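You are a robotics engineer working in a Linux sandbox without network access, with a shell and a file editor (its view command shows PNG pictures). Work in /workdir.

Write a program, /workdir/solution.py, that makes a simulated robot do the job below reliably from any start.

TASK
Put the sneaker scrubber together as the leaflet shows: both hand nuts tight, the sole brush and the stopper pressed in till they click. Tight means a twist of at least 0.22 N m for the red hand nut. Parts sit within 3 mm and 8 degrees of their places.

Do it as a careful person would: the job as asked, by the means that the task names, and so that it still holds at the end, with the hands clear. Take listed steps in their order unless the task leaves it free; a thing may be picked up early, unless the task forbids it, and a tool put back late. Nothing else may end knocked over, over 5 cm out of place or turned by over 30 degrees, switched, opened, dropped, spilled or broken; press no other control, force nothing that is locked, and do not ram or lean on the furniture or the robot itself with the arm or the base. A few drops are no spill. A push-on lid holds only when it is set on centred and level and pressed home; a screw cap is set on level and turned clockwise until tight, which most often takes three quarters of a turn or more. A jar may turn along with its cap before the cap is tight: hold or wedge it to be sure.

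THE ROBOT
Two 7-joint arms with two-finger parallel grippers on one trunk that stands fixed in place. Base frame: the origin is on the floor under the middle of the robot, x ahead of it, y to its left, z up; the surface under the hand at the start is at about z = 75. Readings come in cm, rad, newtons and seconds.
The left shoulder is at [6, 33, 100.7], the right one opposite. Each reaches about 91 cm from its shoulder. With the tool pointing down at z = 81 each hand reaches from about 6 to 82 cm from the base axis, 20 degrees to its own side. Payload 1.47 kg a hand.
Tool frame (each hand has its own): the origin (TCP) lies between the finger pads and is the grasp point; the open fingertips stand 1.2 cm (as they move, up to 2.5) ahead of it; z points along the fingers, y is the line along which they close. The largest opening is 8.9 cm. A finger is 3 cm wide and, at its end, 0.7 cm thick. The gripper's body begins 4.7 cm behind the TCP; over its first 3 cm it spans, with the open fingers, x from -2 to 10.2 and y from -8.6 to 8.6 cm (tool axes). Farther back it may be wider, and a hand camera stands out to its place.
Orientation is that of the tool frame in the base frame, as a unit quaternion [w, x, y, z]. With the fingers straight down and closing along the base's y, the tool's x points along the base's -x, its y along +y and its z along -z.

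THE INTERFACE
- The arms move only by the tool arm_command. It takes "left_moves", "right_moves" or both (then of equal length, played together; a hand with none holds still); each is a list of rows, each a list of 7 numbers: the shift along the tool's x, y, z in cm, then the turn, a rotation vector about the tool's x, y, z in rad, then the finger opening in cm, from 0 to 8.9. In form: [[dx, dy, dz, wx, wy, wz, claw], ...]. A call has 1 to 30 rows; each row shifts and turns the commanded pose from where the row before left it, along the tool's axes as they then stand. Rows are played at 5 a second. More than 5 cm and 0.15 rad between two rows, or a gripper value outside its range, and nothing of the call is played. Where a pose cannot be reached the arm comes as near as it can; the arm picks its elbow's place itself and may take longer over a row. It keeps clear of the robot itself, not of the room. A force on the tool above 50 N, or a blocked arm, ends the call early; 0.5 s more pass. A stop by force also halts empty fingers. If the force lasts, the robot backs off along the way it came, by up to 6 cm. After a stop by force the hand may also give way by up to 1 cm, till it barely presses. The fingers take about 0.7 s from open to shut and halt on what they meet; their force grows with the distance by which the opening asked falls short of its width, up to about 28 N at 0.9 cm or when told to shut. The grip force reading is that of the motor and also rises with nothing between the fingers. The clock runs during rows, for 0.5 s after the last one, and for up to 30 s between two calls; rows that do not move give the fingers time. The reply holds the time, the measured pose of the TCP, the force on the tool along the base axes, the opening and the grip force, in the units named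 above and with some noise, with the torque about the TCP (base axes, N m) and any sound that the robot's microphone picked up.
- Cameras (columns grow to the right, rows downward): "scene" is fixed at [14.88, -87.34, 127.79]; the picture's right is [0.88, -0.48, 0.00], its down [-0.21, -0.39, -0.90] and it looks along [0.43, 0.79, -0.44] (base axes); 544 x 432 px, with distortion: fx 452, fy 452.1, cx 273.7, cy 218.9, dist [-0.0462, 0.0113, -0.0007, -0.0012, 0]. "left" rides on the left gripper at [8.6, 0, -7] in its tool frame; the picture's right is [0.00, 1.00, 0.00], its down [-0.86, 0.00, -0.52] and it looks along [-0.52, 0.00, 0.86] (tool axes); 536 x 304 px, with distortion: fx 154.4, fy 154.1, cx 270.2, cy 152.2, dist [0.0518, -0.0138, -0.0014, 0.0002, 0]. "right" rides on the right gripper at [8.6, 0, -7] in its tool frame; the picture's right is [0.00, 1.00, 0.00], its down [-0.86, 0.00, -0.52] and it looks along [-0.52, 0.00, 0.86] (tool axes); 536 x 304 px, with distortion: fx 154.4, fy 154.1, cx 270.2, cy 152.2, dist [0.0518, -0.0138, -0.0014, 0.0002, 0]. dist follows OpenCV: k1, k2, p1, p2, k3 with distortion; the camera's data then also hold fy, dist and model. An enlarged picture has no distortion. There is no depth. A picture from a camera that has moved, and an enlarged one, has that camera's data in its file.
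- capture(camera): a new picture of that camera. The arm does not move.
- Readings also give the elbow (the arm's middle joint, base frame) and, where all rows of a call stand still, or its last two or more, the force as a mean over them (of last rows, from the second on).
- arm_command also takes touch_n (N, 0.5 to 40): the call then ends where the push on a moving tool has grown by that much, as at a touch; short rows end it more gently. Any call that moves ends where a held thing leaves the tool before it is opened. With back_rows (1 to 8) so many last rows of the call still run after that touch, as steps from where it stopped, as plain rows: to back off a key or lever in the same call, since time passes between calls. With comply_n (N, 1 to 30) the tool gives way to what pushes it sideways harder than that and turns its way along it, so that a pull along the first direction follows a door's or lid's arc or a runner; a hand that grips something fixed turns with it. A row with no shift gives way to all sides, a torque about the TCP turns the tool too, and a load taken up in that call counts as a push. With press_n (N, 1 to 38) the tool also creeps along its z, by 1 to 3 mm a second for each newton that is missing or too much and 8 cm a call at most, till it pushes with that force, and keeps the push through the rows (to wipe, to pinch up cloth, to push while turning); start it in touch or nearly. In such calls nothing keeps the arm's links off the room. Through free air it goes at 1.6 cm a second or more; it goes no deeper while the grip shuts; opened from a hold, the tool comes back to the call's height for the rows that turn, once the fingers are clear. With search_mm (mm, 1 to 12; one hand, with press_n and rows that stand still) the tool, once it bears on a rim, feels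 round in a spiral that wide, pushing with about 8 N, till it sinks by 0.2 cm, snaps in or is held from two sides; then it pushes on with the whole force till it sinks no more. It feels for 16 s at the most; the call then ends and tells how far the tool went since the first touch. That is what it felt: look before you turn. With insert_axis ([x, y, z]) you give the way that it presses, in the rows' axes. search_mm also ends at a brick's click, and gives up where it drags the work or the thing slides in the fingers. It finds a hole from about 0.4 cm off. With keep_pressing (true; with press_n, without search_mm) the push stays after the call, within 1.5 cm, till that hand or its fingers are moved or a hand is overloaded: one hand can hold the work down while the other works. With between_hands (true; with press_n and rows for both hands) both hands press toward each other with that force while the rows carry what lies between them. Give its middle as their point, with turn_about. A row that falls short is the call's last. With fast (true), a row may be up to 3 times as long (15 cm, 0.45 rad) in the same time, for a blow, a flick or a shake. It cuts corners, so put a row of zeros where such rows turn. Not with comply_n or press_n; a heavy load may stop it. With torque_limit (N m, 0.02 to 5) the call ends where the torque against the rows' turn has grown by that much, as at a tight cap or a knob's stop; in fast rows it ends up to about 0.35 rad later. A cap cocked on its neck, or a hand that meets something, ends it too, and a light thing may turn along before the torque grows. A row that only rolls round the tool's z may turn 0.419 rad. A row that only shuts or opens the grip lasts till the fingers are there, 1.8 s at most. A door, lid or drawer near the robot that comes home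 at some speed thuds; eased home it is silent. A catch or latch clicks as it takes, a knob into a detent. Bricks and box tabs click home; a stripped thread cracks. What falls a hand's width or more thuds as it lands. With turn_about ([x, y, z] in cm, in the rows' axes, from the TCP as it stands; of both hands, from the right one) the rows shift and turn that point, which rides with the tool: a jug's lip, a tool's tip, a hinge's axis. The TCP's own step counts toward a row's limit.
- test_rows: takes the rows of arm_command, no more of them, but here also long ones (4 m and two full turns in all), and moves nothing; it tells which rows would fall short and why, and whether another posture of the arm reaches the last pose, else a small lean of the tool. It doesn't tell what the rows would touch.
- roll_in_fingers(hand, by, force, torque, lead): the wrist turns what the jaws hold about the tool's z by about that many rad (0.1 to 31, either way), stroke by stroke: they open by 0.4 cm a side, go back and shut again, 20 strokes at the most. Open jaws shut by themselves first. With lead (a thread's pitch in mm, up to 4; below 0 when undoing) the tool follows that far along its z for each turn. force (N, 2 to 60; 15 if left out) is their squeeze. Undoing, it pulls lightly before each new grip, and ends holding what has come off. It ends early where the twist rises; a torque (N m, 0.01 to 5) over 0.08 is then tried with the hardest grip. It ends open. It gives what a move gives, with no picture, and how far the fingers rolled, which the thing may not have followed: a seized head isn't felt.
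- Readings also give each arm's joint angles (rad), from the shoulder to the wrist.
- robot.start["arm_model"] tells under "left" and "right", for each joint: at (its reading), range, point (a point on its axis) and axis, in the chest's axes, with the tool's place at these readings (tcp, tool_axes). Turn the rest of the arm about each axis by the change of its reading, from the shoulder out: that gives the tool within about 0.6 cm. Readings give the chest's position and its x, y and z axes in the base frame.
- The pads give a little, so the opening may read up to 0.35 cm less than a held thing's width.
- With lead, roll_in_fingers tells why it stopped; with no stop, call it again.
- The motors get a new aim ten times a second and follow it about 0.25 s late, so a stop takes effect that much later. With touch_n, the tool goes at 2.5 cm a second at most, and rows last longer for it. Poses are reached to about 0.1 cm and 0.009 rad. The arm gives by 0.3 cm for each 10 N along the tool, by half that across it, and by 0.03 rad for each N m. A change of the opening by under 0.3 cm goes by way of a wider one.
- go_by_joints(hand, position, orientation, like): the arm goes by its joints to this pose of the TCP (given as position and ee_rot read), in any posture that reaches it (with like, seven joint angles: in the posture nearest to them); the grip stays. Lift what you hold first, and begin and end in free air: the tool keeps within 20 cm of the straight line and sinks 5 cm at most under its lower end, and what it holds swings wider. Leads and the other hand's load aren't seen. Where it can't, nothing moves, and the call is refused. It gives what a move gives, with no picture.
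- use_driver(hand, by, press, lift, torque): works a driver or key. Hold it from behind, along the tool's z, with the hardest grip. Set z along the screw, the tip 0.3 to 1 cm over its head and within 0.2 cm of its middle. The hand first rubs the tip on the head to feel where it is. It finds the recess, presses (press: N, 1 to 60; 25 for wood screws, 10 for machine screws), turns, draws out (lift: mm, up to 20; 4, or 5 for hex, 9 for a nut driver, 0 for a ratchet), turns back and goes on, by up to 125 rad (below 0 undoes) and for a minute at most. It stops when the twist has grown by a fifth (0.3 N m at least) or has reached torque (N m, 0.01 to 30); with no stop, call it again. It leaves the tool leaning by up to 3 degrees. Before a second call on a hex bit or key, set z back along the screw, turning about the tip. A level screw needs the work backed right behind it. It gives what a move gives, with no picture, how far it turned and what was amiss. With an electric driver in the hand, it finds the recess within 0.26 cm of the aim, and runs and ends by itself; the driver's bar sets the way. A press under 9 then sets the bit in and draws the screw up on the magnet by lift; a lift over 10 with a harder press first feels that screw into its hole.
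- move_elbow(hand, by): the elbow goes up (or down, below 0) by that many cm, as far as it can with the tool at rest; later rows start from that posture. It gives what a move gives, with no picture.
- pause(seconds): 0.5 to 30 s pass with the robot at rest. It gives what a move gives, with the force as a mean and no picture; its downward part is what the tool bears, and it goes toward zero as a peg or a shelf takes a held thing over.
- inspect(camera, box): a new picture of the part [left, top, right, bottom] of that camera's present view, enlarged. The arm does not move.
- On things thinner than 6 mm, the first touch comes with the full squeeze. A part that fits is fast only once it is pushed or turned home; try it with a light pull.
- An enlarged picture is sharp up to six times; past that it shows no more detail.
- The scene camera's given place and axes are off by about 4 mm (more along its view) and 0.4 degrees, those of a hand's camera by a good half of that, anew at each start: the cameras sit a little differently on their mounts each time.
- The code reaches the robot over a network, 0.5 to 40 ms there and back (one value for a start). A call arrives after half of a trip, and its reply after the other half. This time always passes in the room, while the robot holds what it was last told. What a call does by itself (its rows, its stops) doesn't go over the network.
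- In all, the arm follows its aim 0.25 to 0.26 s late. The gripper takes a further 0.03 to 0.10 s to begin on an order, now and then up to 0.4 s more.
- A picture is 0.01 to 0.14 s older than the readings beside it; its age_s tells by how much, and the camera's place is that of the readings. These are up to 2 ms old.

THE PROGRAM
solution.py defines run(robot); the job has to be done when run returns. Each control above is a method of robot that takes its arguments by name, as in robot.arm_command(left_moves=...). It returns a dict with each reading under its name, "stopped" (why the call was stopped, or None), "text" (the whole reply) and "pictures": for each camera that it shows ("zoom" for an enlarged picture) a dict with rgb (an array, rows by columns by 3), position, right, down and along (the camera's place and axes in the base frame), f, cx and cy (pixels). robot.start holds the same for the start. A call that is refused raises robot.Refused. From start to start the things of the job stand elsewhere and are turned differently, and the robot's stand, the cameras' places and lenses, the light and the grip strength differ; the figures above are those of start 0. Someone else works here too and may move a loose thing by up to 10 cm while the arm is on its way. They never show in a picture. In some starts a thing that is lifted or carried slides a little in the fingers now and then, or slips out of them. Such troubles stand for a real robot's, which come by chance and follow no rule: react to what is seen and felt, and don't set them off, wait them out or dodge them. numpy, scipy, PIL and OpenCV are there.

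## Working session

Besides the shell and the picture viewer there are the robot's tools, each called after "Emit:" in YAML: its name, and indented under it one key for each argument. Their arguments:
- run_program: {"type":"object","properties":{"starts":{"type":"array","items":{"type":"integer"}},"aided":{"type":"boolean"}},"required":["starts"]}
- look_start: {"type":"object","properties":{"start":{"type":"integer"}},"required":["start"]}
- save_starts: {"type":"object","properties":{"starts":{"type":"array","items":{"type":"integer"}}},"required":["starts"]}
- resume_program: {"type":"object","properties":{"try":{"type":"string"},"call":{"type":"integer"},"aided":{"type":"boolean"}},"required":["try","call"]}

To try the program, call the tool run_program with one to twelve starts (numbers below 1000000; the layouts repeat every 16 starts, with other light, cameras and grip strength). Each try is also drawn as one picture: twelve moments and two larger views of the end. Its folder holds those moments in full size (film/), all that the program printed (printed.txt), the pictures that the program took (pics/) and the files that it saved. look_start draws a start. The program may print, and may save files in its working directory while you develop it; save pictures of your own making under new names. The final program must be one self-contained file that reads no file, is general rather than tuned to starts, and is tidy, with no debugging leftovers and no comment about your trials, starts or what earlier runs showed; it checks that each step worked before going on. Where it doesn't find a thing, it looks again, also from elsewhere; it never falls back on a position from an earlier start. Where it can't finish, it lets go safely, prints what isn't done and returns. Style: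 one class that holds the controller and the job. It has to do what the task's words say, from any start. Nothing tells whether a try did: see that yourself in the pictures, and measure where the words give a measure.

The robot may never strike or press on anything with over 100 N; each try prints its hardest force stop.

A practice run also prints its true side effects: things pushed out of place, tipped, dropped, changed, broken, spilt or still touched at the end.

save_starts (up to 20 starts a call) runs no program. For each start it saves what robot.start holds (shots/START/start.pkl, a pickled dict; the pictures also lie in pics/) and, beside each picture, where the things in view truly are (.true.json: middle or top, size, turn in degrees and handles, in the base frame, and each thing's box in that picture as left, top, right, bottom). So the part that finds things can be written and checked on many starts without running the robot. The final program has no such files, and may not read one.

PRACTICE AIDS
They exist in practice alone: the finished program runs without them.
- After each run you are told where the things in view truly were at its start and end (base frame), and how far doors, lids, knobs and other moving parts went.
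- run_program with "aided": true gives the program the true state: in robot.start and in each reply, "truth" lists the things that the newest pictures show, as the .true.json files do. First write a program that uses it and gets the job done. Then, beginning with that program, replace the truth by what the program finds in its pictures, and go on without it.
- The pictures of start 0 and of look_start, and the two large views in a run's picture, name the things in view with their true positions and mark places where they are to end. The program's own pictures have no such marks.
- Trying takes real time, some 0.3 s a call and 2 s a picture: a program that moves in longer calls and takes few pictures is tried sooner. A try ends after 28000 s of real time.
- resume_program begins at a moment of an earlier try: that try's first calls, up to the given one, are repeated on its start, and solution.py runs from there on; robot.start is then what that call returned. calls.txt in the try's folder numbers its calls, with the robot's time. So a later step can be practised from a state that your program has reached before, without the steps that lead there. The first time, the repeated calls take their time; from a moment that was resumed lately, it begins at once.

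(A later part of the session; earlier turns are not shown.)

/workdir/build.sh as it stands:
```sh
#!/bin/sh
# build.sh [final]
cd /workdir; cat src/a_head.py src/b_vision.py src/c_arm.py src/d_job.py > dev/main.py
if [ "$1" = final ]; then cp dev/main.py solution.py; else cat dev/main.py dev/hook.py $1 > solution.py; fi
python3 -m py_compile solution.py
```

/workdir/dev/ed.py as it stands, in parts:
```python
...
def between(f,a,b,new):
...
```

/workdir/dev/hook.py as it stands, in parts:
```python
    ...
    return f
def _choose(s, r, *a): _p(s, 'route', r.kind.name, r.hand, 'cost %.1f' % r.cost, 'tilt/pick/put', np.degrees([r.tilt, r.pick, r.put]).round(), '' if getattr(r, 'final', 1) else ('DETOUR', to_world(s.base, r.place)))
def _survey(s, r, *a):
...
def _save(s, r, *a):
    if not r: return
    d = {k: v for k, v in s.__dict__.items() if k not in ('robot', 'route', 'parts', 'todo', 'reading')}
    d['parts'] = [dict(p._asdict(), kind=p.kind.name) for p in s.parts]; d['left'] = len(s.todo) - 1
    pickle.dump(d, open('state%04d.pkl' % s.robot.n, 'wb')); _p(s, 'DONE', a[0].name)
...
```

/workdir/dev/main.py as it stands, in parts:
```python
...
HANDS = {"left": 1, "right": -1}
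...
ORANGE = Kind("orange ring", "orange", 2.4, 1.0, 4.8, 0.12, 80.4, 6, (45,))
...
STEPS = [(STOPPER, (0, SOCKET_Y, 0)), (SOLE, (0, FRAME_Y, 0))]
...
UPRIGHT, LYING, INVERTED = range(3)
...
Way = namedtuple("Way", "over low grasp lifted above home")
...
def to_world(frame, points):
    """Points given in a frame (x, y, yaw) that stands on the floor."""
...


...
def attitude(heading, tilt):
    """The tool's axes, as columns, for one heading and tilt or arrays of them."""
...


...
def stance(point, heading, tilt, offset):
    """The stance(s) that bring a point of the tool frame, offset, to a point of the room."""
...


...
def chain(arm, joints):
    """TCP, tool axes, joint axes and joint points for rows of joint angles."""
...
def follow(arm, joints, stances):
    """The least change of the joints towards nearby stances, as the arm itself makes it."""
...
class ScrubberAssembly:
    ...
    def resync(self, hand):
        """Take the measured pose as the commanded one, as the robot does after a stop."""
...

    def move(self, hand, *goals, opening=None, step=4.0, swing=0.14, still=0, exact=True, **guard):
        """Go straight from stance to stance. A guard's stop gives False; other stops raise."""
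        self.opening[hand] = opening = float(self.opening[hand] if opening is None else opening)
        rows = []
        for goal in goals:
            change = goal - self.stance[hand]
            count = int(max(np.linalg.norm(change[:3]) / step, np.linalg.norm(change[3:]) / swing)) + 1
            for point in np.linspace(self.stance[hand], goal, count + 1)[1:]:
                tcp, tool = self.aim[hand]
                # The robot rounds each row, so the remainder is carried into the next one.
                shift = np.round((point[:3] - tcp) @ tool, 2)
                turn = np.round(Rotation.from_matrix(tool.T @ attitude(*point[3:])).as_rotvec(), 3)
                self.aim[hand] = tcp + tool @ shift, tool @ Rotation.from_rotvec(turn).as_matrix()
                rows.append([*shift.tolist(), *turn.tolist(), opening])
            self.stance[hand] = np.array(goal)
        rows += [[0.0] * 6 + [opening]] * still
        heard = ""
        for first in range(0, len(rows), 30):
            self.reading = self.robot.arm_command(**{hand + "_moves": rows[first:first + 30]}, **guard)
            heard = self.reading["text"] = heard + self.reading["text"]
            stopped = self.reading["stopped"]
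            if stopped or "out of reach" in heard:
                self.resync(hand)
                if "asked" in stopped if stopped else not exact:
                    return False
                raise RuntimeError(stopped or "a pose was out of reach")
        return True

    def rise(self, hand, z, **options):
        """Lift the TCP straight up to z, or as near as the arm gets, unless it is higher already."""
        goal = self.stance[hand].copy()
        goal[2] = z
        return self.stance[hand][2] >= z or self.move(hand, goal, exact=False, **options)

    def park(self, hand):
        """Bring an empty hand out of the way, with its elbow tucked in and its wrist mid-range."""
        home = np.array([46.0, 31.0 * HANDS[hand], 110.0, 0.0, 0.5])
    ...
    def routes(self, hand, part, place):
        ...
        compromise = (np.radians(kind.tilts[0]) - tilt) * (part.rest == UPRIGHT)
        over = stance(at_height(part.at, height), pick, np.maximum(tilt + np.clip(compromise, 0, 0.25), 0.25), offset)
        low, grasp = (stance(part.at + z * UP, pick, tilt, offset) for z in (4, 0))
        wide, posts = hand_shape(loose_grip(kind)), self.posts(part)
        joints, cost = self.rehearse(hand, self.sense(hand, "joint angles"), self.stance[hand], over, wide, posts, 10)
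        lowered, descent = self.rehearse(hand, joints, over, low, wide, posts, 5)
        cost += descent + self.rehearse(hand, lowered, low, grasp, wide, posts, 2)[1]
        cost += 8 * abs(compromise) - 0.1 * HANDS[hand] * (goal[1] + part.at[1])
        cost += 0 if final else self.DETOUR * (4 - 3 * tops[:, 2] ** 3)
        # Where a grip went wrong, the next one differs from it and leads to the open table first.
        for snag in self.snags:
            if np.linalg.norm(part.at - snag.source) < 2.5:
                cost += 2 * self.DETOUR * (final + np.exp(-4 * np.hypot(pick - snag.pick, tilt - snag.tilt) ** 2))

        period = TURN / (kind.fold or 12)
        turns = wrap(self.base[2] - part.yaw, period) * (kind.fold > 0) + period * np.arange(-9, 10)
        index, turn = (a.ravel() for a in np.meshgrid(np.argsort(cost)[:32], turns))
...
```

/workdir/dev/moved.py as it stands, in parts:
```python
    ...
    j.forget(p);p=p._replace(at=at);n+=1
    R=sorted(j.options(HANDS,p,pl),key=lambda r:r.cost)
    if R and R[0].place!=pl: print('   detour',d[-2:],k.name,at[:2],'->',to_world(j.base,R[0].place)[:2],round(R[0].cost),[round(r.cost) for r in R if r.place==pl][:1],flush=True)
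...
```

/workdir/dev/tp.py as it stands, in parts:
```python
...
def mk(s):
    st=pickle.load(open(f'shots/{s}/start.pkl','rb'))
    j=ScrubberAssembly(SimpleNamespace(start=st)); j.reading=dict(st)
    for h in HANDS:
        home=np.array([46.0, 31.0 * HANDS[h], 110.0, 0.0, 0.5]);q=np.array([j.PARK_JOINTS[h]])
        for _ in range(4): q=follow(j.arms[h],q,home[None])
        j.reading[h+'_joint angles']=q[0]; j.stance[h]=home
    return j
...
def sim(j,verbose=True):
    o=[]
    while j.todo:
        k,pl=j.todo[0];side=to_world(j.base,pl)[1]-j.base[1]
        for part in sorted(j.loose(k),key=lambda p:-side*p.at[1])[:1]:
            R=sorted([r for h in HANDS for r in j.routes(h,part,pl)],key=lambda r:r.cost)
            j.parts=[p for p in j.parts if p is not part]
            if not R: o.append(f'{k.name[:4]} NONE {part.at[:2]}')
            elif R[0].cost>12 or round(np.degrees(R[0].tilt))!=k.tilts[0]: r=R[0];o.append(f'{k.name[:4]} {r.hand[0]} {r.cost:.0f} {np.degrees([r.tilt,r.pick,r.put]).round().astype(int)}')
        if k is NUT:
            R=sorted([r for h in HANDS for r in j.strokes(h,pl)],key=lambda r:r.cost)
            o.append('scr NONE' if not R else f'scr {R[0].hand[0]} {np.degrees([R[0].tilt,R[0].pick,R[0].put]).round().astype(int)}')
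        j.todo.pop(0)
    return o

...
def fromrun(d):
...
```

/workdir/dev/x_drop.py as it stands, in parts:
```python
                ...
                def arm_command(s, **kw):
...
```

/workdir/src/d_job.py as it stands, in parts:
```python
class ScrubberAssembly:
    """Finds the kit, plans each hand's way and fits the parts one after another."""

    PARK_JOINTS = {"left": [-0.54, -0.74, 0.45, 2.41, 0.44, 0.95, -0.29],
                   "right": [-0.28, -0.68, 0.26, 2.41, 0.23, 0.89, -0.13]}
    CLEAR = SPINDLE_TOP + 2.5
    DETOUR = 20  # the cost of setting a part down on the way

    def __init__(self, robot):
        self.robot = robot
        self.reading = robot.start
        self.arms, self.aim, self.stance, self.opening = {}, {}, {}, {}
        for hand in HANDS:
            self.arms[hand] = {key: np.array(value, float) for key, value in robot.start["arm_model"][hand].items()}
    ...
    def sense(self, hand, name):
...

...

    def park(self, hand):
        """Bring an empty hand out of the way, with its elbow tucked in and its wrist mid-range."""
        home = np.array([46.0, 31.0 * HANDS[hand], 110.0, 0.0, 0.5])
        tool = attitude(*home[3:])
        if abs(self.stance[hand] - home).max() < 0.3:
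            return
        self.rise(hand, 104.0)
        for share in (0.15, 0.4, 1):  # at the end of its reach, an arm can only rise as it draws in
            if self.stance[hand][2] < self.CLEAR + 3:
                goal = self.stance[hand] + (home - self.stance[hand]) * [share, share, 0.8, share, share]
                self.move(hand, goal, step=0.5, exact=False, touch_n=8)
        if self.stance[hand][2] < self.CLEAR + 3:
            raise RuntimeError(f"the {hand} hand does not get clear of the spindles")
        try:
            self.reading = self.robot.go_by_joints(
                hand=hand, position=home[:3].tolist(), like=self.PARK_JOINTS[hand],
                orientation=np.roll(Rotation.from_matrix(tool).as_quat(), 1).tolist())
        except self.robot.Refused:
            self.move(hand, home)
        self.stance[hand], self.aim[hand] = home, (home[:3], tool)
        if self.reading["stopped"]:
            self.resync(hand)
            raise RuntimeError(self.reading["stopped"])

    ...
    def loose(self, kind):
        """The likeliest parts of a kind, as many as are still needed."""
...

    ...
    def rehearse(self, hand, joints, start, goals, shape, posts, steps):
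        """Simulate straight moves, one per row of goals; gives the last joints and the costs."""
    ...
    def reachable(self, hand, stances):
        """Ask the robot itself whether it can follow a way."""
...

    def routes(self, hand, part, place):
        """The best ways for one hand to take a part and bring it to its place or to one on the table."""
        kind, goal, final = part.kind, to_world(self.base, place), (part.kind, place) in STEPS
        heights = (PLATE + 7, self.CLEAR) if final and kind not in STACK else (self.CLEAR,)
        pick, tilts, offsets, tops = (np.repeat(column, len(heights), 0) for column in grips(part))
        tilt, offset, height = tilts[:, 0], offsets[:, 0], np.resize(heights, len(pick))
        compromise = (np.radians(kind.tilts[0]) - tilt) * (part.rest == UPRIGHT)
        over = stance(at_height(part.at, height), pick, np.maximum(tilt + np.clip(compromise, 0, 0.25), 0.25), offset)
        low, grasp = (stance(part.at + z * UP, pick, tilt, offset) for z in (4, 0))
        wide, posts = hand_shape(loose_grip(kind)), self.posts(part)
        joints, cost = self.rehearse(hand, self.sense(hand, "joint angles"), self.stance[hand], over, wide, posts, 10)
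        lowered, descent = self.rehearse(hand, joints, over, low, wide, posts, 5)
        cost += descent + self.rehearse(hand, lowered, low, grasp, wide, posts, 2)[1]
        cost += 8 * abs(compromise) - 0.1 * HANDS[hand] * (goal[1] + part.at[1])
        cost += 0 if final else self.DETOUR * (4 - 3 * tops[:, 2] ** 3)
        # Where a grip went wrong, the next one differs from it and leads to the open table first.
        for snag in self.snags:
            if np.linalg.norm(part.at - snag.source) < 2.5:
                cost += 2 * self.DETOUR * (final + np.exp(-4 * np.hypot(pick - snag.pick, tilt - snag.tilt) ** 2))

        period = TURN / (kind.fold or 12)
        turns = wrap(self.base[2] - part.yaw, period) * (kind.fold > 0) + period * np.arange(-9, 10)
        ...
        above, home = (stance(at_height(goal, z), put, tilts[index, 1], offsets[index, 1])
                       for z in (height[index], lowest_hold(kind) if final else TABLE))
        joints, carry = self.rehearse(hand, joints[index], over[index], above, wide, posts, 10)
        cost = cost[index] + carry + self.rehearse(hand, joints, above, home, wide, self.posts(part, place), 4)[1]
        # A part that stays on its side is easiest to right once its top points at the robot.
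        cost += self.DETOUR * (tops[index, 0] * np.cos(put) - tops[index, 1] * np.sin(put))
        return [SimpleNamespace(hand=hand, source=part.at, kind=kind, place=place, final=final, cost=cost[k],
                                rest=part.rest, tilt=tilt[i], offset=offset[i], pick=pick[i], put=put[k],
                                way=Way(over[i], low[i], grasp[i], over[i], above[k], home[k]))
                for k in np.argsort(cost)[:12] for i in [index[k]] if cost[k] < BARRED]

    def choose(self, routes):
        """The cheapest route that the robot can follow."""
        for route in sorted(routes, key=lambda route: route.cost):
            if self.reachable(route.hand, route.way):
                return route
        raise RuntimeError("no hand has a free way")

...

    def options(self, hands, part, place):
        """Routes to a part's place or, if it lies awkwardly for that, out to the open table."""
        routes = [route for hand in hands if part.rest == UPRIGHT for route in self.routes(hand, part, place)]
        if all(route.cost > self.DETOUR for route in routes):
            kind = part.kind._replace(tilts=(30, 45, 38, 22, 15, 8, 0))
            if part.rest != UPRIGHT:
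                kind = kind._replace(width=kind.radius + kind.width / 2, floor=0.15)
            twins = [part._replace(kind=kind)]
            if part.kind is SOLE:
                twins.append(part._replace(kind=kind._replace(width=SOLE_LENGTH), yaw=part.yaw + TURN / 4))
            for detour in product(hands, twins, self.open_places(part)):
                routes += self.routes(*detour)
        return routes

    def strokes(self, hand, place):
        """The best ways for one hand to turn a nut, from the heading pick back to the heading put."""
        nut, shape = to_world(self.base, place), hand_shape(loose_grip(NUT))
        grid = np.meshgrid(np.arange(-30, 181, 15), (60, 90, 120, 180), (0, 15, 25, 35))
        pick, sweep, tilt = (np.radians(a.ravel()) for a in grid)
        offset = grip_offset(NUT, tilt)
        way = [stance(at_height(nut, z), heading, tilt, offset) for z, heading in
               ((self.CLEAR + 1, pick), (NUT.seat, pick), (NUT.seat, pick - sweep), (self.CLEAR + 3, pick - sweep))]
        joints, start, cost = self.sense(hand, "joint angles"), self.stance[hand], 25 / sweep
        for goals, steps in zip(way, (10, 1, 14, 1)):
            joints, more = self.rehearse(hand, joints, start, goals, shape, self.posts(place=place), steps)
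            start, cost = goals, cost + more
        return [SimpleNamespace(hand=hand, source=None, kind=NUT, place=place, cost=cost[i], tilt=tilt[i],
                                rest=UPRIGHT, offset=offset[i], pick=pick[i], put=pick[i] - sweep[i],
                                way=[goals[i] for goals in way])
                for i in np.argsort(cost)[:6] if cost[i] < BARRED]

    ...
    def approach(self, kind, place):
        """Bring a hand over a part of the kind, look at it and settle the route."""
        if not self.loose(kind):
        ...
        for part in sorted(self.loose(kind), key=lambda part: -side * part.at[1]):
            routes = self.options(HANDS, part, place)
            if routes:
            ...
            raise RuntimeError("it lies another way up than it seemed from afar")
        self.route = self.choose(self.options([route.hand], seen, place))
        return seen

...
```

```bash
cd /workdir; export OMP_NUM_THREADS=1; cat > dev/z9.py <<'E'
from dev.tp import *
import dev.main as M
for run in ('014_start23','018_start26','017_start19'):
  j=fromrun('runs/'+run); h='left'; arm=j.arms[h]
  j.todo=j.todo[2:]; part=max(j.loose(ORANGE),key=lambda p:p.at[1]); pl=max([s[1] for s in STEPS[2:4]],key=lambda p:to_world(j.base,p)[1])
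  f=j.rehearse
  def g(hand,q,s,goals,*a):
    q2,c=f(hand,q,s,goals,*a); i=np.argmin(c); print('   ',len(c),(c<1000).sum(),c[i].round(1),goals[i],q2[i],chain(arm,q2[[i]])[3][0,3].round()); return q2,c
  j.rehearse=g
  for like in (j.PARK_JOINTS['right'],j.PARK_JOINTS['left']):
    q=np.array([like])
    for _ in range(4): q=follow(arm,q,j.stance[h][None])
    j.reading['left_joint angles']=q[0]
    print(run,part.at,[(round(r.cost),np.degrees([r.pick,r.put]).round()) for r in j.routes(h,part,pl)[:3]])
E
python3 -m dev.z9
```

```text
    69 23 1.0 [ 72.33  21.54 100.3   -0.87   0.79] [-0.04  0.35  0.1   1.71  0.88  0.69 -1.41] [ 21.  33. 126.]
    69 12 0.7 [72.46 21.62 81.8  -1.13  0.79] [-0.06  0.72  0.08  1.61  1.07  0.75 -1.94] [ 29.  34. 119.]
    69 11 1.0 [72.5  21.64 77.8  -1.22  0.79] [-0.06  0.84  0.07  1.52  1.06  0.81 -2.02] [ 31.  34. 116.]
    68 35 0.4 [ 48.05   0.56 100.3   -1.22   0.79] [ 0.15 -0.14  0.39  2.3   1.09  0.57 -1.5 ] [  6.  31. 130.]
    68 27 0.2 [48.52  0.52 85.48 -2.09  0.79] [ 0.29  0.46  0.09  1.89  0.84  1.12 -2.23] [ 23.  27. 125.]
014_start23 [72.69 21.11 75.  ] [(3, array([-60., -85.])), (3, array([-65., -90.])), (4, array([-55., -80.]))]
    69 17 12.5 [ 72.14  21.02 100.3    0.17   0.79] [-2.06 -0.44  2.19  1.93  0.07  0.22  0.43] [ 17.  21. 126.]
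    69 0 1011.9 [73.23 20.97 81.8   2.88  0.79] [-2.38 -0.84  1.82  0.69  0.07  1.94  1.59] [ 26.  21. 119.]
    69 1 12.8 [72.79 21.66 77.8  -1.75  0.79] [-0.09  1.18  0.04  0.88  0.74  1.38 -2.07] [ 35.  35. 107.]
014_start23 [72.69 21.11 75.  ] []
    69 22 4.4 [ 80.27  21.41 100.3   -0.79   0.79] [-0.14  0.62  0.28  1.37  0.59  0.64 -1.13] [ 27.  35. 122.]
    69 17 2.4 [80.11 21.07 81.8  -0.09  0.79] [ 0.12  0.85 -0.08  1.54 -0.98 -0.06  1.01] [ 31.  30. 116.]
    69 11 1.3 [80.11 21.07 77.8  -0.09  0.79] [ 0.22  0.95 -0.22  1.49 -0.98 -0.15  1.1 ] [ 33.  28. 113.]
    66 25 1.1 [ 66.77   3.58 100.3   -0.16   0.79] [ 0.15  0.3   0.33  1.86 -0.94  0.36  1.06] [ 19.  29. 127.]
    66 18 0.2 [67.17  4.03 85.48 -1.29  0.79] [ 0.08  0.64  0.29  1.69  0.96  0.59 -1.77] [ 27.  30. 121.]
018_start26 [80.66 21.02 75.  ] [(12, array([-5., -9.])), (18, array([ 0., -4.])), (30, array([-60., -64.]))]
    69 7 1.6 [ 80.18  20.74 100.3    0.52   0.79] [-2.24 -0.85  2.18  1.36  0.16  0.62  0.78] [ 24.  17. 118.]
    69 0 1011.9 [81.09 20.66 81.8   2.44  0.79] [-2.38 -0.85  1.89  0.69  0.04  1.77  1.38] [ 26.  21. 119.]
    69 3 0.3 [80.12 21.11 77.8  -0.17  0.79] [ 0.03  0.97  0.    1.42 -1.29 -0.11  1.18] [ 33.  32. 113.]
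018_start26 [80.66 21.02 75.  ] []
    69 28 0.6 [ 75.69  17.77 100.3   -0.44   0.79] [-0.18  0.43  0.44  1.77  0.12  0.22 -0.4 ] [ 23.  34. 125.]
    69 17 0.2 [76.05 18.07 81.8  -1.31  0.79] [-0.05  0.92  0.13  1.27  0.87  0.91 -1.84] [ 32.  34. 114.]
    69 13 0.0 [76.05 18.07 77.8  -1.31  0.79] [-0.06  1.    0.14  1.25  0.88  0.88 -1.89] [ 33.  34. 112.]
    75 31 0.3 [ 65.06   6.7  100.3   -1.66   0.79] [-0.11  0.55  0.4   1.42  0.63  1.17 -1.68] [ 25.  33. 123.]
    75 29 0.2 [65.16  6.68 85.48 -1.84  0.79] [-0.02  0.81  0.3   1.37  0.64  1.14 -1.96] [ 31.  32. 117.]
017_start19 [76.19 17.53 75.  ] [(-1, array([ -55., -100.])), (-1, array([ -60., -105.])), (0, array([-70., -55.]))]
    69 28 1.4 [ 75.71  17.26 100.3    0.52   0.79] [-2.01 -0.81  2.05  1.53  0.17  0.61  0.82] [ 20.  14. 119.]
    69 10 8.4 [75.69 17.3  81.8   0.44  0.79] [-2.13 -1.03  2.27  1.67  0.25  0.2   0.84] [ 24.  12. 113.]
    69 8 10.3 [75.64 17.63 77.8  -0.17  0.79] [-0.08  0.88  0.24  1.52 -1.94  0.07  1.74] [ 32.  34. 115.]
    40 16 3.5 [ 64.77   5.64 100.3    1.13   0.79] [ 0.5   0.83  0.43  0.92 -1.04  1.75  1.95] [ 27.  19. 117.]
    40 14 0.2 [64.82  6.67 85.48 -1.22  0.79] [-0.16  0.58  0.54  1.87  0.91  0.45 -1.76] [ 26.  34. 123.]
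017_start19 [76.19 17.53 75.  ] [(58, array([-85., -70.])), (59, array([-85.,  50.])), (60, array([-85., -10.]))]
```

```bash
cd /workdir; export OMP_NUM_THREADS=1; python3 - <<'E'
import sys; sys.path.insert(0,'.')
from dev.ed import *
sub(J,('''    PARK_JOINTS = {"left": [-0.54, -0.74, 0.45, 2.41, 0.44, 0.95, -0.29],
                   "right": [-0.28, -0.68, 0.26, 2.41, 0.23, 0.89, -0.13]}
''','''    # Joint angles of a parked arm; the second posture keeps the left elbow away from a wall.
    EASY = (-0.28, -0.68, 0.26, 2.41, 0.23, 0.89, -0.13)
    TUCKED = (-0.62, -0.76, 0.5, 2.4, 0.51, 0.98, -0.35)
    OUTSETS = (("left", EASY), ("right", EASY), ("left", TUCKED))
'''),('like=self.PARK_JOINTS[hand],','like=list(posture),'),
('''    def park(self, hand):
        """Bring an empty hand out of the way, with its elbow tucked in and its wrist mid-range."""''','''    def park(self, hand, posture=EASY):
        """Bring an empty hand out of the way, with its elbow up and its wrist mid-range."""'''),
('if abs(self.stance[hand] - home).max() < 0.3:','if abs(self.sense(hand, "joint angles") - posture).max() < 0.08:'),
('''    def routes(self, hand, part, place):
        """The best ways for one hand to take a part and bring it to its place or to one on the table."""
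        kind, goal, final = part.kind, to_world(self.base, place), (part.kind, place) in STEPS
''','''    def routes(self, outset, part, place):
        """The best ways to take a part and bring it to its place or to one on the table.

        The outset is a hand and the parked posture that it starts from, or None for where it is.
        """
        hand, posture = outset
        kind, goal, final = part.kind, to_world(self.base, place), (part.kind, place) in STEPS
'''),
('''        joints, cost = self.rehearse(hand, self.sense(hand, "joint angles"), self.stance[hand], over, wide, posts, 10)
''','''        joints = posture or self.sense(hand, "joint angles")
        joints, cost = self.rehearse(hand, joints, self.stance[hand], over, wide, posts, 10)
'''),
('cost += 8 * abs(compromise) - 0.1','cost += 8 * abs(compromise) + 4 * (posture is self.TUCKED) - 0.1'),
('''                                way=Way(over''','''                                posture=posture, way=Way(over'''),
('''                                way=[goals[i]''','''                                posture=None, way=[goals[i]'''),
('''            if self.reachable(route.hand, route.way):''','''            if route.posture:
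                self.park(route.hand, route.posture)
            if self.reachable(route.hand, route.way):'''),
('def options(self, hands, part, place):','def options(self, outsets, part, place):'),
('[route for hand in hands if part.rest == UPRIGHT for route in self.routes(hand, part, place)]','[route for outset in outsets if part.rest == UPRIGHT for route in self.routes(outset, part, place)]'),
('product(hands, twins,','product(outsets, twins,'),('self.options(HANDS, part','self.options(self.OUTSETS, part'),('self.options([route.hand], seen','self.options([(route.hand, None)], seen'))
sub('dev/tp.py',('j.PARK_JOINTS[h]]','j.EASY]'),('for h in HANDS for r in j.routes','for h in j.OUTSETS for r in j.routes'),('elif R[0].cost>12 or','elif R[0].cost>12 or R[0].posture is j.TUCKED or'),("{r.hand[0]} {r.cost","{r.hand[0]}{\"T\"*(r.posture is j.TUCKED)} {r.cost"))
sub('dev/moved.py',('options(HANDS','options(j.OUTSETS'));sub('dev/chain.py',('options(HANDS','options(j.OUTSETS'))
sub('dev/hook.py',("r.kind.name, r.hand,","r.kind.name, r.hand + 'T' * (r.posture is s.TUCKED), *([] if not r.posture else ['dq %.2f' % abs(s.sense(r.hand, 'joint angles') - r.posture).max()]),"))
E
./build.sh; (python3 -m dev.moved 12 $(cat dev/RUNS) > /tmp/moved.txt &) ; python3 -m dev.tp $(cat dev/RUNS) | sed 's/; scr[^;]*//g' | cut -c1-330; sleep 30; cut -c1-170 /tmp/moved.txt
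```

```text
_start16 16 48.0 sole r 6 [30 68 -5]; hand r -0 [30 15 15]
_start33 16 52.0 sole l 7 [30 22  6]
_start18 16 53.0 scr r [   0   60 -120]
_start19 16 49.0 scr r [   0   60 -120]
_start36 16 53.0 blue l 8 [22  5 58]
_start37 16 48.5 stop l 5 [ 30 -60 -60]
_start22 16 48.0 scr r [   0   60 -120]
_start23 16 48.0 blue r 5 [ 35  95 144]
_start24 16 48.5 scr r [   0   60 -120]
_start25 16 49.0 blue r 7 [ 22 -25  10]
_start26 16 48.0 scr r [ 35  90 -30]
_start27 16 53.0 blue r 20 [18  5 -7]; hand r 3 [22 15 15]
_start28 16 48.0 blue r 6 [15 50 52]; hand r 6 [18 40 40]
_start29 16 48.0 stop r 6 [ 30   5 -25]; yell lT 2 [45 50 34]
_start30 16 48.0 blue l 2 [ 35 -50 -41]; hand r 21 [12 40 40]
_start31 16 48.0 hand r 26 [18 30  0]
   detour 16 sole brush [ 58.18 -12.33] -> [ 51.78 -13.61] 21 [32]
16 hand nut [ 78.58 -19.03] base [69.96 -5.74  4.62] leaf [83.    5.   -0.03] gap 1.6
36 hand nut [ 78.88 -29.73] base [55.    1.11  4.57] leaf [73.   -6.    0.05] gap 1.3
27 hand nut [76.54 -8.25] base [65.99 -1.    4.71] leaf [84.  -3.5 -0.1] gap 2.3
27 blue spacer [76.05  5.75] base [65.99 -1.    4.71] leaf [84.  -3.5 -0.1] gap 2.1
4 192
```

```bash
cd /workdir; python3 - <<'E'
import sys; sys.path.insert(0,'.')
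from dev.ed import *
sub(J,('tops[:, 2] ** 3','tops[:, 2] ** 7'))
between(J,'    def move(self','    def rise','''    def move(self, hand, *goals, opening=None, step=4.0, swing=0.14, still=0, exact=True, **guard):
        """Go straight from stance to stance.

        Gives False at a guard's stop and, if it need not be exact, at the end of the arm's
        reach. After any other stop the hand backs off along its way, and the move raises.
        """
        self.opening[hand] = opening = float(self.opening[hand] if opening is None else opening)
        way, rows, heard = [self.stance[hand]], [], ""
        for goal in goals:
            change = goal - way[-1]
            count = int(max(np.linalg.norm(change[:3]) / step, np.linalg.norm(change[3:]) / swing)) + 1
            way.extend(np.linspace(way[-1], goal, count + 1)[1:])
        for point in way[1:]:
            tcp, tool = self.aim[hand]
            # The robot rounds each row, so the remainder is carried into the next one.
            shift = np.round((point[:3] - tcp) @ tool, 2)
            turn = np.round(Rotation.from_matrix(tool.T @ attitude(*point[3:])).as_rotvec(), 3)
            self.aim[hand] = tcp + tool @ shift, tool @ Rotation.from_rotvec(turn).as_matrix()
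            rows.append([*shift.tolist(), *turn.tolist(), opening])
        self.stance[hand] = way[-1]
        rows += [[0.0] * 6 + [opening]] * still
        for first in range(0, len(rows), 30):
            self.reading = self.robot.arm_command(**{hand + "_moves": rows[first:first + 30]}, **guard)
            heard = self.reading["text"] = heard + self.reading["text"]
            stopped = self.reading["stopped"]
            if stopped or "out of reach" in heard:
                self.resync(hand)
                if "asked" in stopped if stopped else not exact:
                    return False
                if stopped and exact:
                    reached = np.argmin(np.linalg.norm((way - self.stance[hand]) * [1, 1, 1, 20, 20], axis=1))
                    self.move(hand, way[max(reached - 6, 0)], step=step, exact=False)
                raise RuntimeError(stopped or "a pose was out of reach")
        return True

''')
E
./build.sh; awk 'length>120 {print FILENAME": "FNR}' src/*.py; python3 -m pyflakes dev/main.py 2>&1 | head
```

```text
python3.13: No module named pyflakes
```

Emit:
run_program:
  starts: [33,45]

```text
start 33: the program crashed; ended at 231 s after 141 calls; force stops 0; side effects: none; picture: runs/023_start33/film.png
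truly, at the start (base frame, cm): scrubber base middle [67.6, -1.1, 85.0], turned -84.0 degrees; orange splash ring middle [54.5, -16.4, 75.5], turned 44.0 degrees; orange splash ring middle [84.0, 19.9, 75.5], turned 64.0 degrees; black brush middle [59.4, 23.1, 76.6], turned -54.0 degrees; black brush middle [51.6, -38.7, 76.6], turned -149.0 degrees; yellow brush middle [48.5, -26.3, 76.6], turned -88.0 degrees; yellow brush middle [58.9, 40.6, 76.6], turned 34.0 degrees; blue spacer middle [55.3, 8.4, 75.9], turned -16.0 degrees; blue spacer middle [78.8, -39.7, 75.9], turned -115.0 degrees; white brush middle [44.6, 21.5, 76.6], turned -150.0 degrees; white brush middle [68.0, -24.8, 76.6], turned -94.0 degrees; steel clamp ring middle [55.1, -5.9, 75.4], turned 44.0 degrees; steel clamp ring middle [85.0, 33.7, 75.4], turned 53.0 degrees; red hand nut middle [49.3, 11.8, 76.2], turned 39.0 degrees; red hand nut middle [72.7, -33.7, 76.2], turned -67.0 degrees; green sole brush middle [45.9, 1.2, 76.5], turned -68.0 degrees
truly, at the end (base frame, cm): scrubber base middle [67.6, -1.1, 85.0], turned -84.0 degrees; orange splash ring middle [68.5, -10.2, 80.9], turned 36.0 degrees; orange splash ring middle [66.7, 8.1, 80.9], turned 34.0 degrees; black brush middle [59.4, 23.1, 76.6], turned -54.0 degrees; black brush middle [51.6, -38.7, 76.6], turned -149.0 degrees; yellow brush middle [48.5, -26.3, 76.6], turned -88.0 degrees; yellow brush middle [58.9, 40.6, 76.6], turned 34.0 degrees; blue spacer middle [55.3, 8.4, 75.9], turned -16.0 degrees; blue spacer middle [78.8, -39.7, 75.9], turned -115.0 degrees; white brush middle [44.6, 21.5, 76.6], turned -150.0 degrees; white brush middle [68.0, -24.8, 76.6], turned -94.0 degrees; steel clamp ring middle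 [55.1, -5.9, 75.4], turned 44.0 degrees; steel clamp ring middle [85.0, 33.7, 75.4], turned 53.0 degrees; red hand nut middle [49.3, 11.8, 76.2], turned 39.0 degrees; red hand nut middle [72.7, -33.7, 76.2], turned -67.0 degrees; green sole brush middle [69.0, -0.9, 81.5], turned -85.0 degrees
orange ring: it is not where it was
Traceback (most recent call last):
  File "solution.py", line 1248, in run
    job.work()
    ~~~~~~~~^^
  File "solution.py", line 1240, in work
    while self.todo and any(self.attempt(*self.todo[0]) for _ in range(10)):
                        ~~~^^^^^^^^^^^^^^^^^^^^^^^^^^^^^^^^^^^^^^^^^^^^^^^^
  File "solution.py", line 1240, in <genexpr>
    while self.todo and any(self.attempt(*self.todo[0]) for _ in range(10)):
                            ~~~~~~~~~~~~^^^^^^^^^^^^^^^
  File "solution.py", line 1229, in attempt
    return self.install(kind, place)
           ~~~~~~~~~~~~^^^^^^^^^^^^^
  File "solution.py", line 1276, in g
    after(s, r, *a); return r
    ~~~~~^^^^^^^^^^
  File "solution.py", line 1298, in _save
    pickle.dump(d, open('state%04d.pkl' % s.robot.n, 'wb')); _p(s, 'DONE', a[0].name)
    ~~~~~~~~~~~^^^^^^^^^^^^^^^^^^^^^^^^^^^^^^^^^^^^^^^^^^^^
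_pickle.PicklingError: Can't pickle <class '<run_path>.Kind'>: import of module '<run_path>' failed

start 45: the program crashed; ended at 160 s after 95 calls; force stops 0; side effects: none; picture: runs/023_start45/film.png
truly, at the start (base frame, cm): scrubber base middle [64.5, -5.7, 85.0], turned -94.0 degrees; orange splash ring middle [67.6, -36.9, 75.5], turned 179.0 degrees; orange splash ring middle [77.7, 16.2, 75.5], turned 111.0 degrees; black brush middle [63.6, 21.6, 76.6], turned -45.0 degrees; black brush middle [49.6, -44.4, 76.6], turned 10.0 degrees; yellow brush middle [48.5, -29.9, 76.6], turned -129.0 degrees; yellow brush middle [74.6, 36.1, 76.6], turned 163.0 degrees; blue spacer middle [51.8, -20.4, 75.9], turned -165.0 degrees; blue spacer middle [75.5, -27.3, 75.9], turned -14.0 degrees; white brush middle [48.6, 13.5, 76.6], turned -17.0 degrees; white brush middle [62.9, -28.3, 76.6], turned -109.0 degrees; steel clamp ring middle [70.2, -48.2, 75.4], turned -131.0 degrees; steel clamp ring middle [46.0, 27.4, 75.4], turned 7.0 degrees; red hand nut middle [45.4, 5.3, 76.2], turned 8.0 degrees; red hand nut middle [75.3, -34.7, 76.2], turned 29.0 degrees; green sole brush middle [49.5, -13.7, 76.5], turned -84.0 degrees
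truly, at the end (base frame, cm): scrubber base middle [64.5, -5.7, 85.0], turned -94.0 degrees; orange splash ring middle [67.6, -36.9, 75.5], turned 179.0 degrees; orange splash ring middle [77.7, 16.2, 75.5], turned 111.0 degrees; black brush middle [63.6, 21.6, 76.6], turned -45.0 degrees; black brush middle [49.6, -44.4, 76.6], turned 10.0 degrees; yellow brush middle [48.5, -29.9, 76.6], turned -129.0 degrees; yellow brush middle [74.6, 36.1, 76.6], turned 163.0 degrees; blue spacer middle [51.8, -20.4, 75.9], turned -165.0 degrees; blue spacer middle [75.5, -27.3, 75.9], turned -14.0 degrees; white brush middle [48.6, 13.5, 76.6], turned -17.0 degrees; white brush middle [62.9, -28.3, 76.6], turned -109.0 degrees; steel clamp ring middle [70.2, -48.2, 75.4], turned -131.0 degrees; steel clamp ring middle [46.0, 27.4, 75.4], turned 7.0 degrees; red hand nut middle [45.4, 5.3, 76.2], turned 8.0 degrees; red hand nut middle [75.3, -34.7, 76.2], turned 29.0 degrees; green sole brush middle [65.9, -5.8, 81.5], turned -94.0 degrees
sole brush: it is not where it was
Traceback (most recent call last):
  File "solution.py", line 1248, in run
    job.work()
    ~~~~~~~~^^
  File "solution.py", line 1240, in work
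    while self.todo and any(self.attempt(*self.todo[0]) for _ in range(10)):
                        ~~~^^^^^^^^^^^^^^^^^^^^^^^^^^^^^^^^^^^^^^^^^^^^^^^^
  File "solution.py", line 1240, in <genexpr>
    while self.todo and any(self.attempt(*self.todo[0]) for _ in range(10)):
                            ~~~~~~~~~~~~^^^^^^^^^^^^^^^
  File "solution.py", line 1229, in attempt
    return self.install(kind, place)
           ~~~~~~~~~~~~^^^^^^^^^^^^^
  File "solution.py", line 1276, in g
    after(s, r, *a); return r
    ~~~~~^^^^^^^^^^
  File "solution.py", line 1298, in _save
    pickle.dump(d, open('state%04d.pkl' % s.robot.n, 'wb')); _p(s, 'DONE', a[0].name)
    ~~~~~~~~~~~^^^^^^^^^^^^^^^^^^^^^^^^^^^^^^^^^^^^^^^^^^^^
_pickle.PicklingError: Can't pickle <class '<run_path>.Kind'>: import of module '<run_path>' failed
```

```bash
cd /workdir; sed -i "s/('robot', 'route', 'parts', 'todo', 'reading')/('robot', 'route', 'parts', 'todo', 'reading', 'snags')/" dev/hook.py; ./build.sh; grep "route" runs/023_start33/log.txt | cut -c1-120 | head -12; cat dev/stats.py | head -30
```

```text
   71.3 #44 route stopper right dq 0.01 cost -0.0 tilt/pick/put [ 45. -80. -50.] 
   75.6 #47 route stopper right cost -1.4 tilt/pick/put [ 45. -80. -50.] 
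  104.8 #64 route sole brush left dq 0.01 cost 7.2 tilt/pick/put [30. 22.  6.] 
  107.7 #67 route sole brush left cost 6.5 tilt/pick/put [30. 22.  6.] 
  137.2 #84 route orange ring right dq 0.01 cost -0.7 tilt/pick/put [45. 90. 80.] 
  141.1 #87 route orange ring right cost -1.9 tilt/pick/put [45. 90. 82.] 
  173.4 #107 route orange ring left dq 0.01 cost -1.0 tilt/pick/put [ 45. -40. -69.] 
  177.0 #110 route orange ring left cost -1.9 tilt/pick/put [ 45. -40. -68.] 
  192.8 #122 route orange ring left dq 0.01 cost 0.9 tilt/pick/put [ 45. -65. -94.] 
  196.1 #125 route orange ring left cost -0.4 tilt/pick/put [ 45. -65. -95.] 
import sys,re,glob,collections,numpy as np
np.set_printoptions(precision=2,suppress=True,linewidth=200)
S=collections.defaultdict(list);T=collections.defaultdict(list)
for d in sys.argv[1:]:
    n=0
    for l in open(d+'/log.txt'):
        if ' route ' in l: kind=re.search(r'route (.*) (left|right)',l).group(1)
        m=re.search(r'#(\d+)\s+spot (.*?) \[(.*?)\] (.*)',l)
        if m:
            z=float(m.group(3).split()[2]);k=m.group(2)
            ph='table' if z==75 else 'hand' if z>95.2 or (k in('stopper','sole brush') and z>81) else 'seat'
            r=re.match(r'\[(.*?)\] yaw (\S+) score (\S+)',m.group(4))
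            S[ph,k].append((float(r.group(3)),np.hypot(*map(float,r.group(1).split()[:2])),d[5:8]+d[14:]+':'+m.group(1)) if r else (0,0,d[5:8]+d[14:]+':'+m.group(1)))
        m=re.search(r'(thread|press) \[(.*?)\]',l)
        if m: T[kind].append(float(m.group(2).split()[2]))
for k in sorted(S):
    a=sorted(S[k]);print(k,len(a),'med %.2f'%np.median([x[0] for x in a]),'low',[(x[0],x[2]) for x in a[:3]],'off',np.sort([x[1] for x in a])[-3:])
for k in T: print(k,np.percentile(T[k],[0,10,50,90,100]))
```

Emit:
run_program:
  starts: [33,45]
  aided: true

```text
start 33: the program ran to its end; ended at 1125 s after 643 calls; force stops 0; side effects: none; picture: runs/024_start33/film.png
truly, at the start (base frame, cm): scrubber base middle [67.6, -1.1, 85.0], turned -84.0 degrees; orange splash ring middle [54.5, -16.4, 75.5], turned 44.0 degrees; orange splash ring middle [84.0, 19.9, 75.5], turned 64.0 degrees; black brush middle [59.4, 23.1, 76.6], turned -54.0 degrees; black brush middle [51.6, -38.7, 76.6], turned -149.0 degrees; yellow brush middle [48.5, -26.3, 76.6], turned -88.0 degrees; yellow brush middle [58.9, 40.6, 76.6], turned 34.0 degrees; blue spacer middle [55.3, 8.4, 75.9], turned -16.0 degrees; blue spacer middle [78.8, -39.7, 75.9], turned -115.0 degrees; white brush middle [44.6, 21.5, 76.6], turned -150.0 degrees; white brush middle [68.0, -24.8, 76.6], turned -94.0 degrees; steel clamp ring middle [55.1, -5.9, 75.4], turned 44.0 degrees; steel clamp ring middle [85.0, 33.7, 75.4], turned 53.0 degrees; red hand nut middle [49.3, 11.8, 76.2], turned 39.0 degrees; red hand nut middle [72.7, -33.7, 76.2], turned -67.0 degrees; green sole brush middle [45.9, 1.2, 76.5], turned -68.0 degrees
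truly, at the end (base frame, cm): scrubber base middle [67.6, -1.0, 85.0], turned -84.0 degrees; orange splash ring middle [68.5, -10.2, 80.9], turned 35.0 degrees; orange splash ring middle [66.6, 8.1, 80.9], turned 34.0 degrees; black brush middle [66.7, 8.1, 83.0], turned -86.0 degrees; black brush middle [68.5, -10.2, 83.0], turned -86.0 degrees; yellow brush middle [68.5, -10.2, 86.2], turned -85.0 degrees; yellow brush middle [66.7, 8.1, 86.2], turned -26.0 degrees; blue spacer middle [66.6, 8.1, 88.7], turned -26.0 degrees; blue spacer middle [68.5, -10.2, 88.7], turned -85.0 degrees; white brush middle [66.7, 8.1, 91.1], turned -144.0 degrees; white brush middle [68.5, -10.2, 91.1], turned -85.0 degrees; steel clamp ring middle [68.6, -10.2, 93.1], turned 33.0 degrees; steel clamp ring middle [66.6, 8.2, 93.1], turned 34.0 degrees; red hand nut middle [66.7, 8.1, 94.7], turned -47.0 degrees; red hand nut middle [68.5, -10.2, 94.7], turned -129.0 degrees; green sole brush middle [69.0, -0.9, 81.5], turned -85.0 degrees
steel ring: stopped in row 11 (left hand): the held thing left the tool; the commanded pose is now the measured one
The scrubber is assembled.

start 45: the program ran to its end; ended at 1098 s after 617 calls; force stops 0; side effects: none; picture: runs/024_start45/film.png
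truly, at the start (base frame, cm): scrubber base middle [64.5, -5.7, 85.0], turned -94.0 degrees; orange splash ring middle [67.6, -36.9, 75.5], turned 179.0 degrees; orange splash ring middle [77.7, 16.2, 75.5], turned 111.0 degrees; black brush middle [63.6, 21.6, 76.6], turned -45.0 degrees; black brush middle [49.6, -44.4, 76.6], turned 10.0 degrees; yellow brush middle [48.5, -29.9, 76.6], turned -129.0 degrees; yellow brush middle [74.6, 36.1, 76.6], turned 163.0 degrees; blue spacer middle [51.8, -20.4, 75.9], turned -165.0 degrees; blue spacer middle [75.5, -27.3, 75.9], turned -14.0 degrees; white brush middle [48.6, 13.5, 76.6], turned -17.0 degrees; white brush middle [62.9, -28.3, 76.6], turned -109.0 degrees; steel clamp ring middle [70.2, -48.2, 75.4], turned -131.0 degrees; steel clamp ring middle [46.0, 27.4, 75.4], turned 7.0 degrees; red hand nut middle [45.4, 5.3, 76.2], turned 8.0 degrees; red hand nut middle [75.3, -34.7, 76.2], turned 29.0 degrees; green sole brush middle [49.5, -13.7, 76.5], turned -84.0 degrees
truly, at the end (base frame, cm): scrubber base middle [64.5, -5.7, 85.0], turned -94.0 degrees; orange splash ring middle [63.9, -14.9, 80.9], turned -155.0 degrees; orange splash ring middle [65.1, 3.4, 80.9], turned 85.0 degrees; black brush middle [65.1, 3.4, 83.0], turned -95.0 degrees; black brush middle [63.9, -14.9, 83.0], turned 23.0 degrees; yellow brush middle [63.9, -14.9, 86.1], turned -94.0 degrees; yellow brush middle [65.2, 3.4, 86.2], turned 145.0 degrees; blue spacer middle [65.1, 3.5, 88.7], turned -155.0 degrees; blue spacer middle [63.9, -14.9, 88.6], turned -36.0 degrees; white brush middle [65.1, 3.4, 91.2], turned -32.0 degrees; white brush middle [63.9, -14.9, 91.1], turned -95.0 degrees; steel clamp ring middle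 [64.0, -14.9, 93.1], turned -97.0 degrees; steel clamp ring middle [65.2, 3.4, 93.1], turned -39.0 degrees; red hand nut middle [65.1, 3.4, 94.7], turned -71.0 degrees; red hand nut middle [63.9, -14.9, 94.7], turned -60.0 degrees; green sole brush middle [65.9, -5.8, 81.5], turned -94.0 degrees
blue spacer: it is not where it was
The scrubber is assembled.
```

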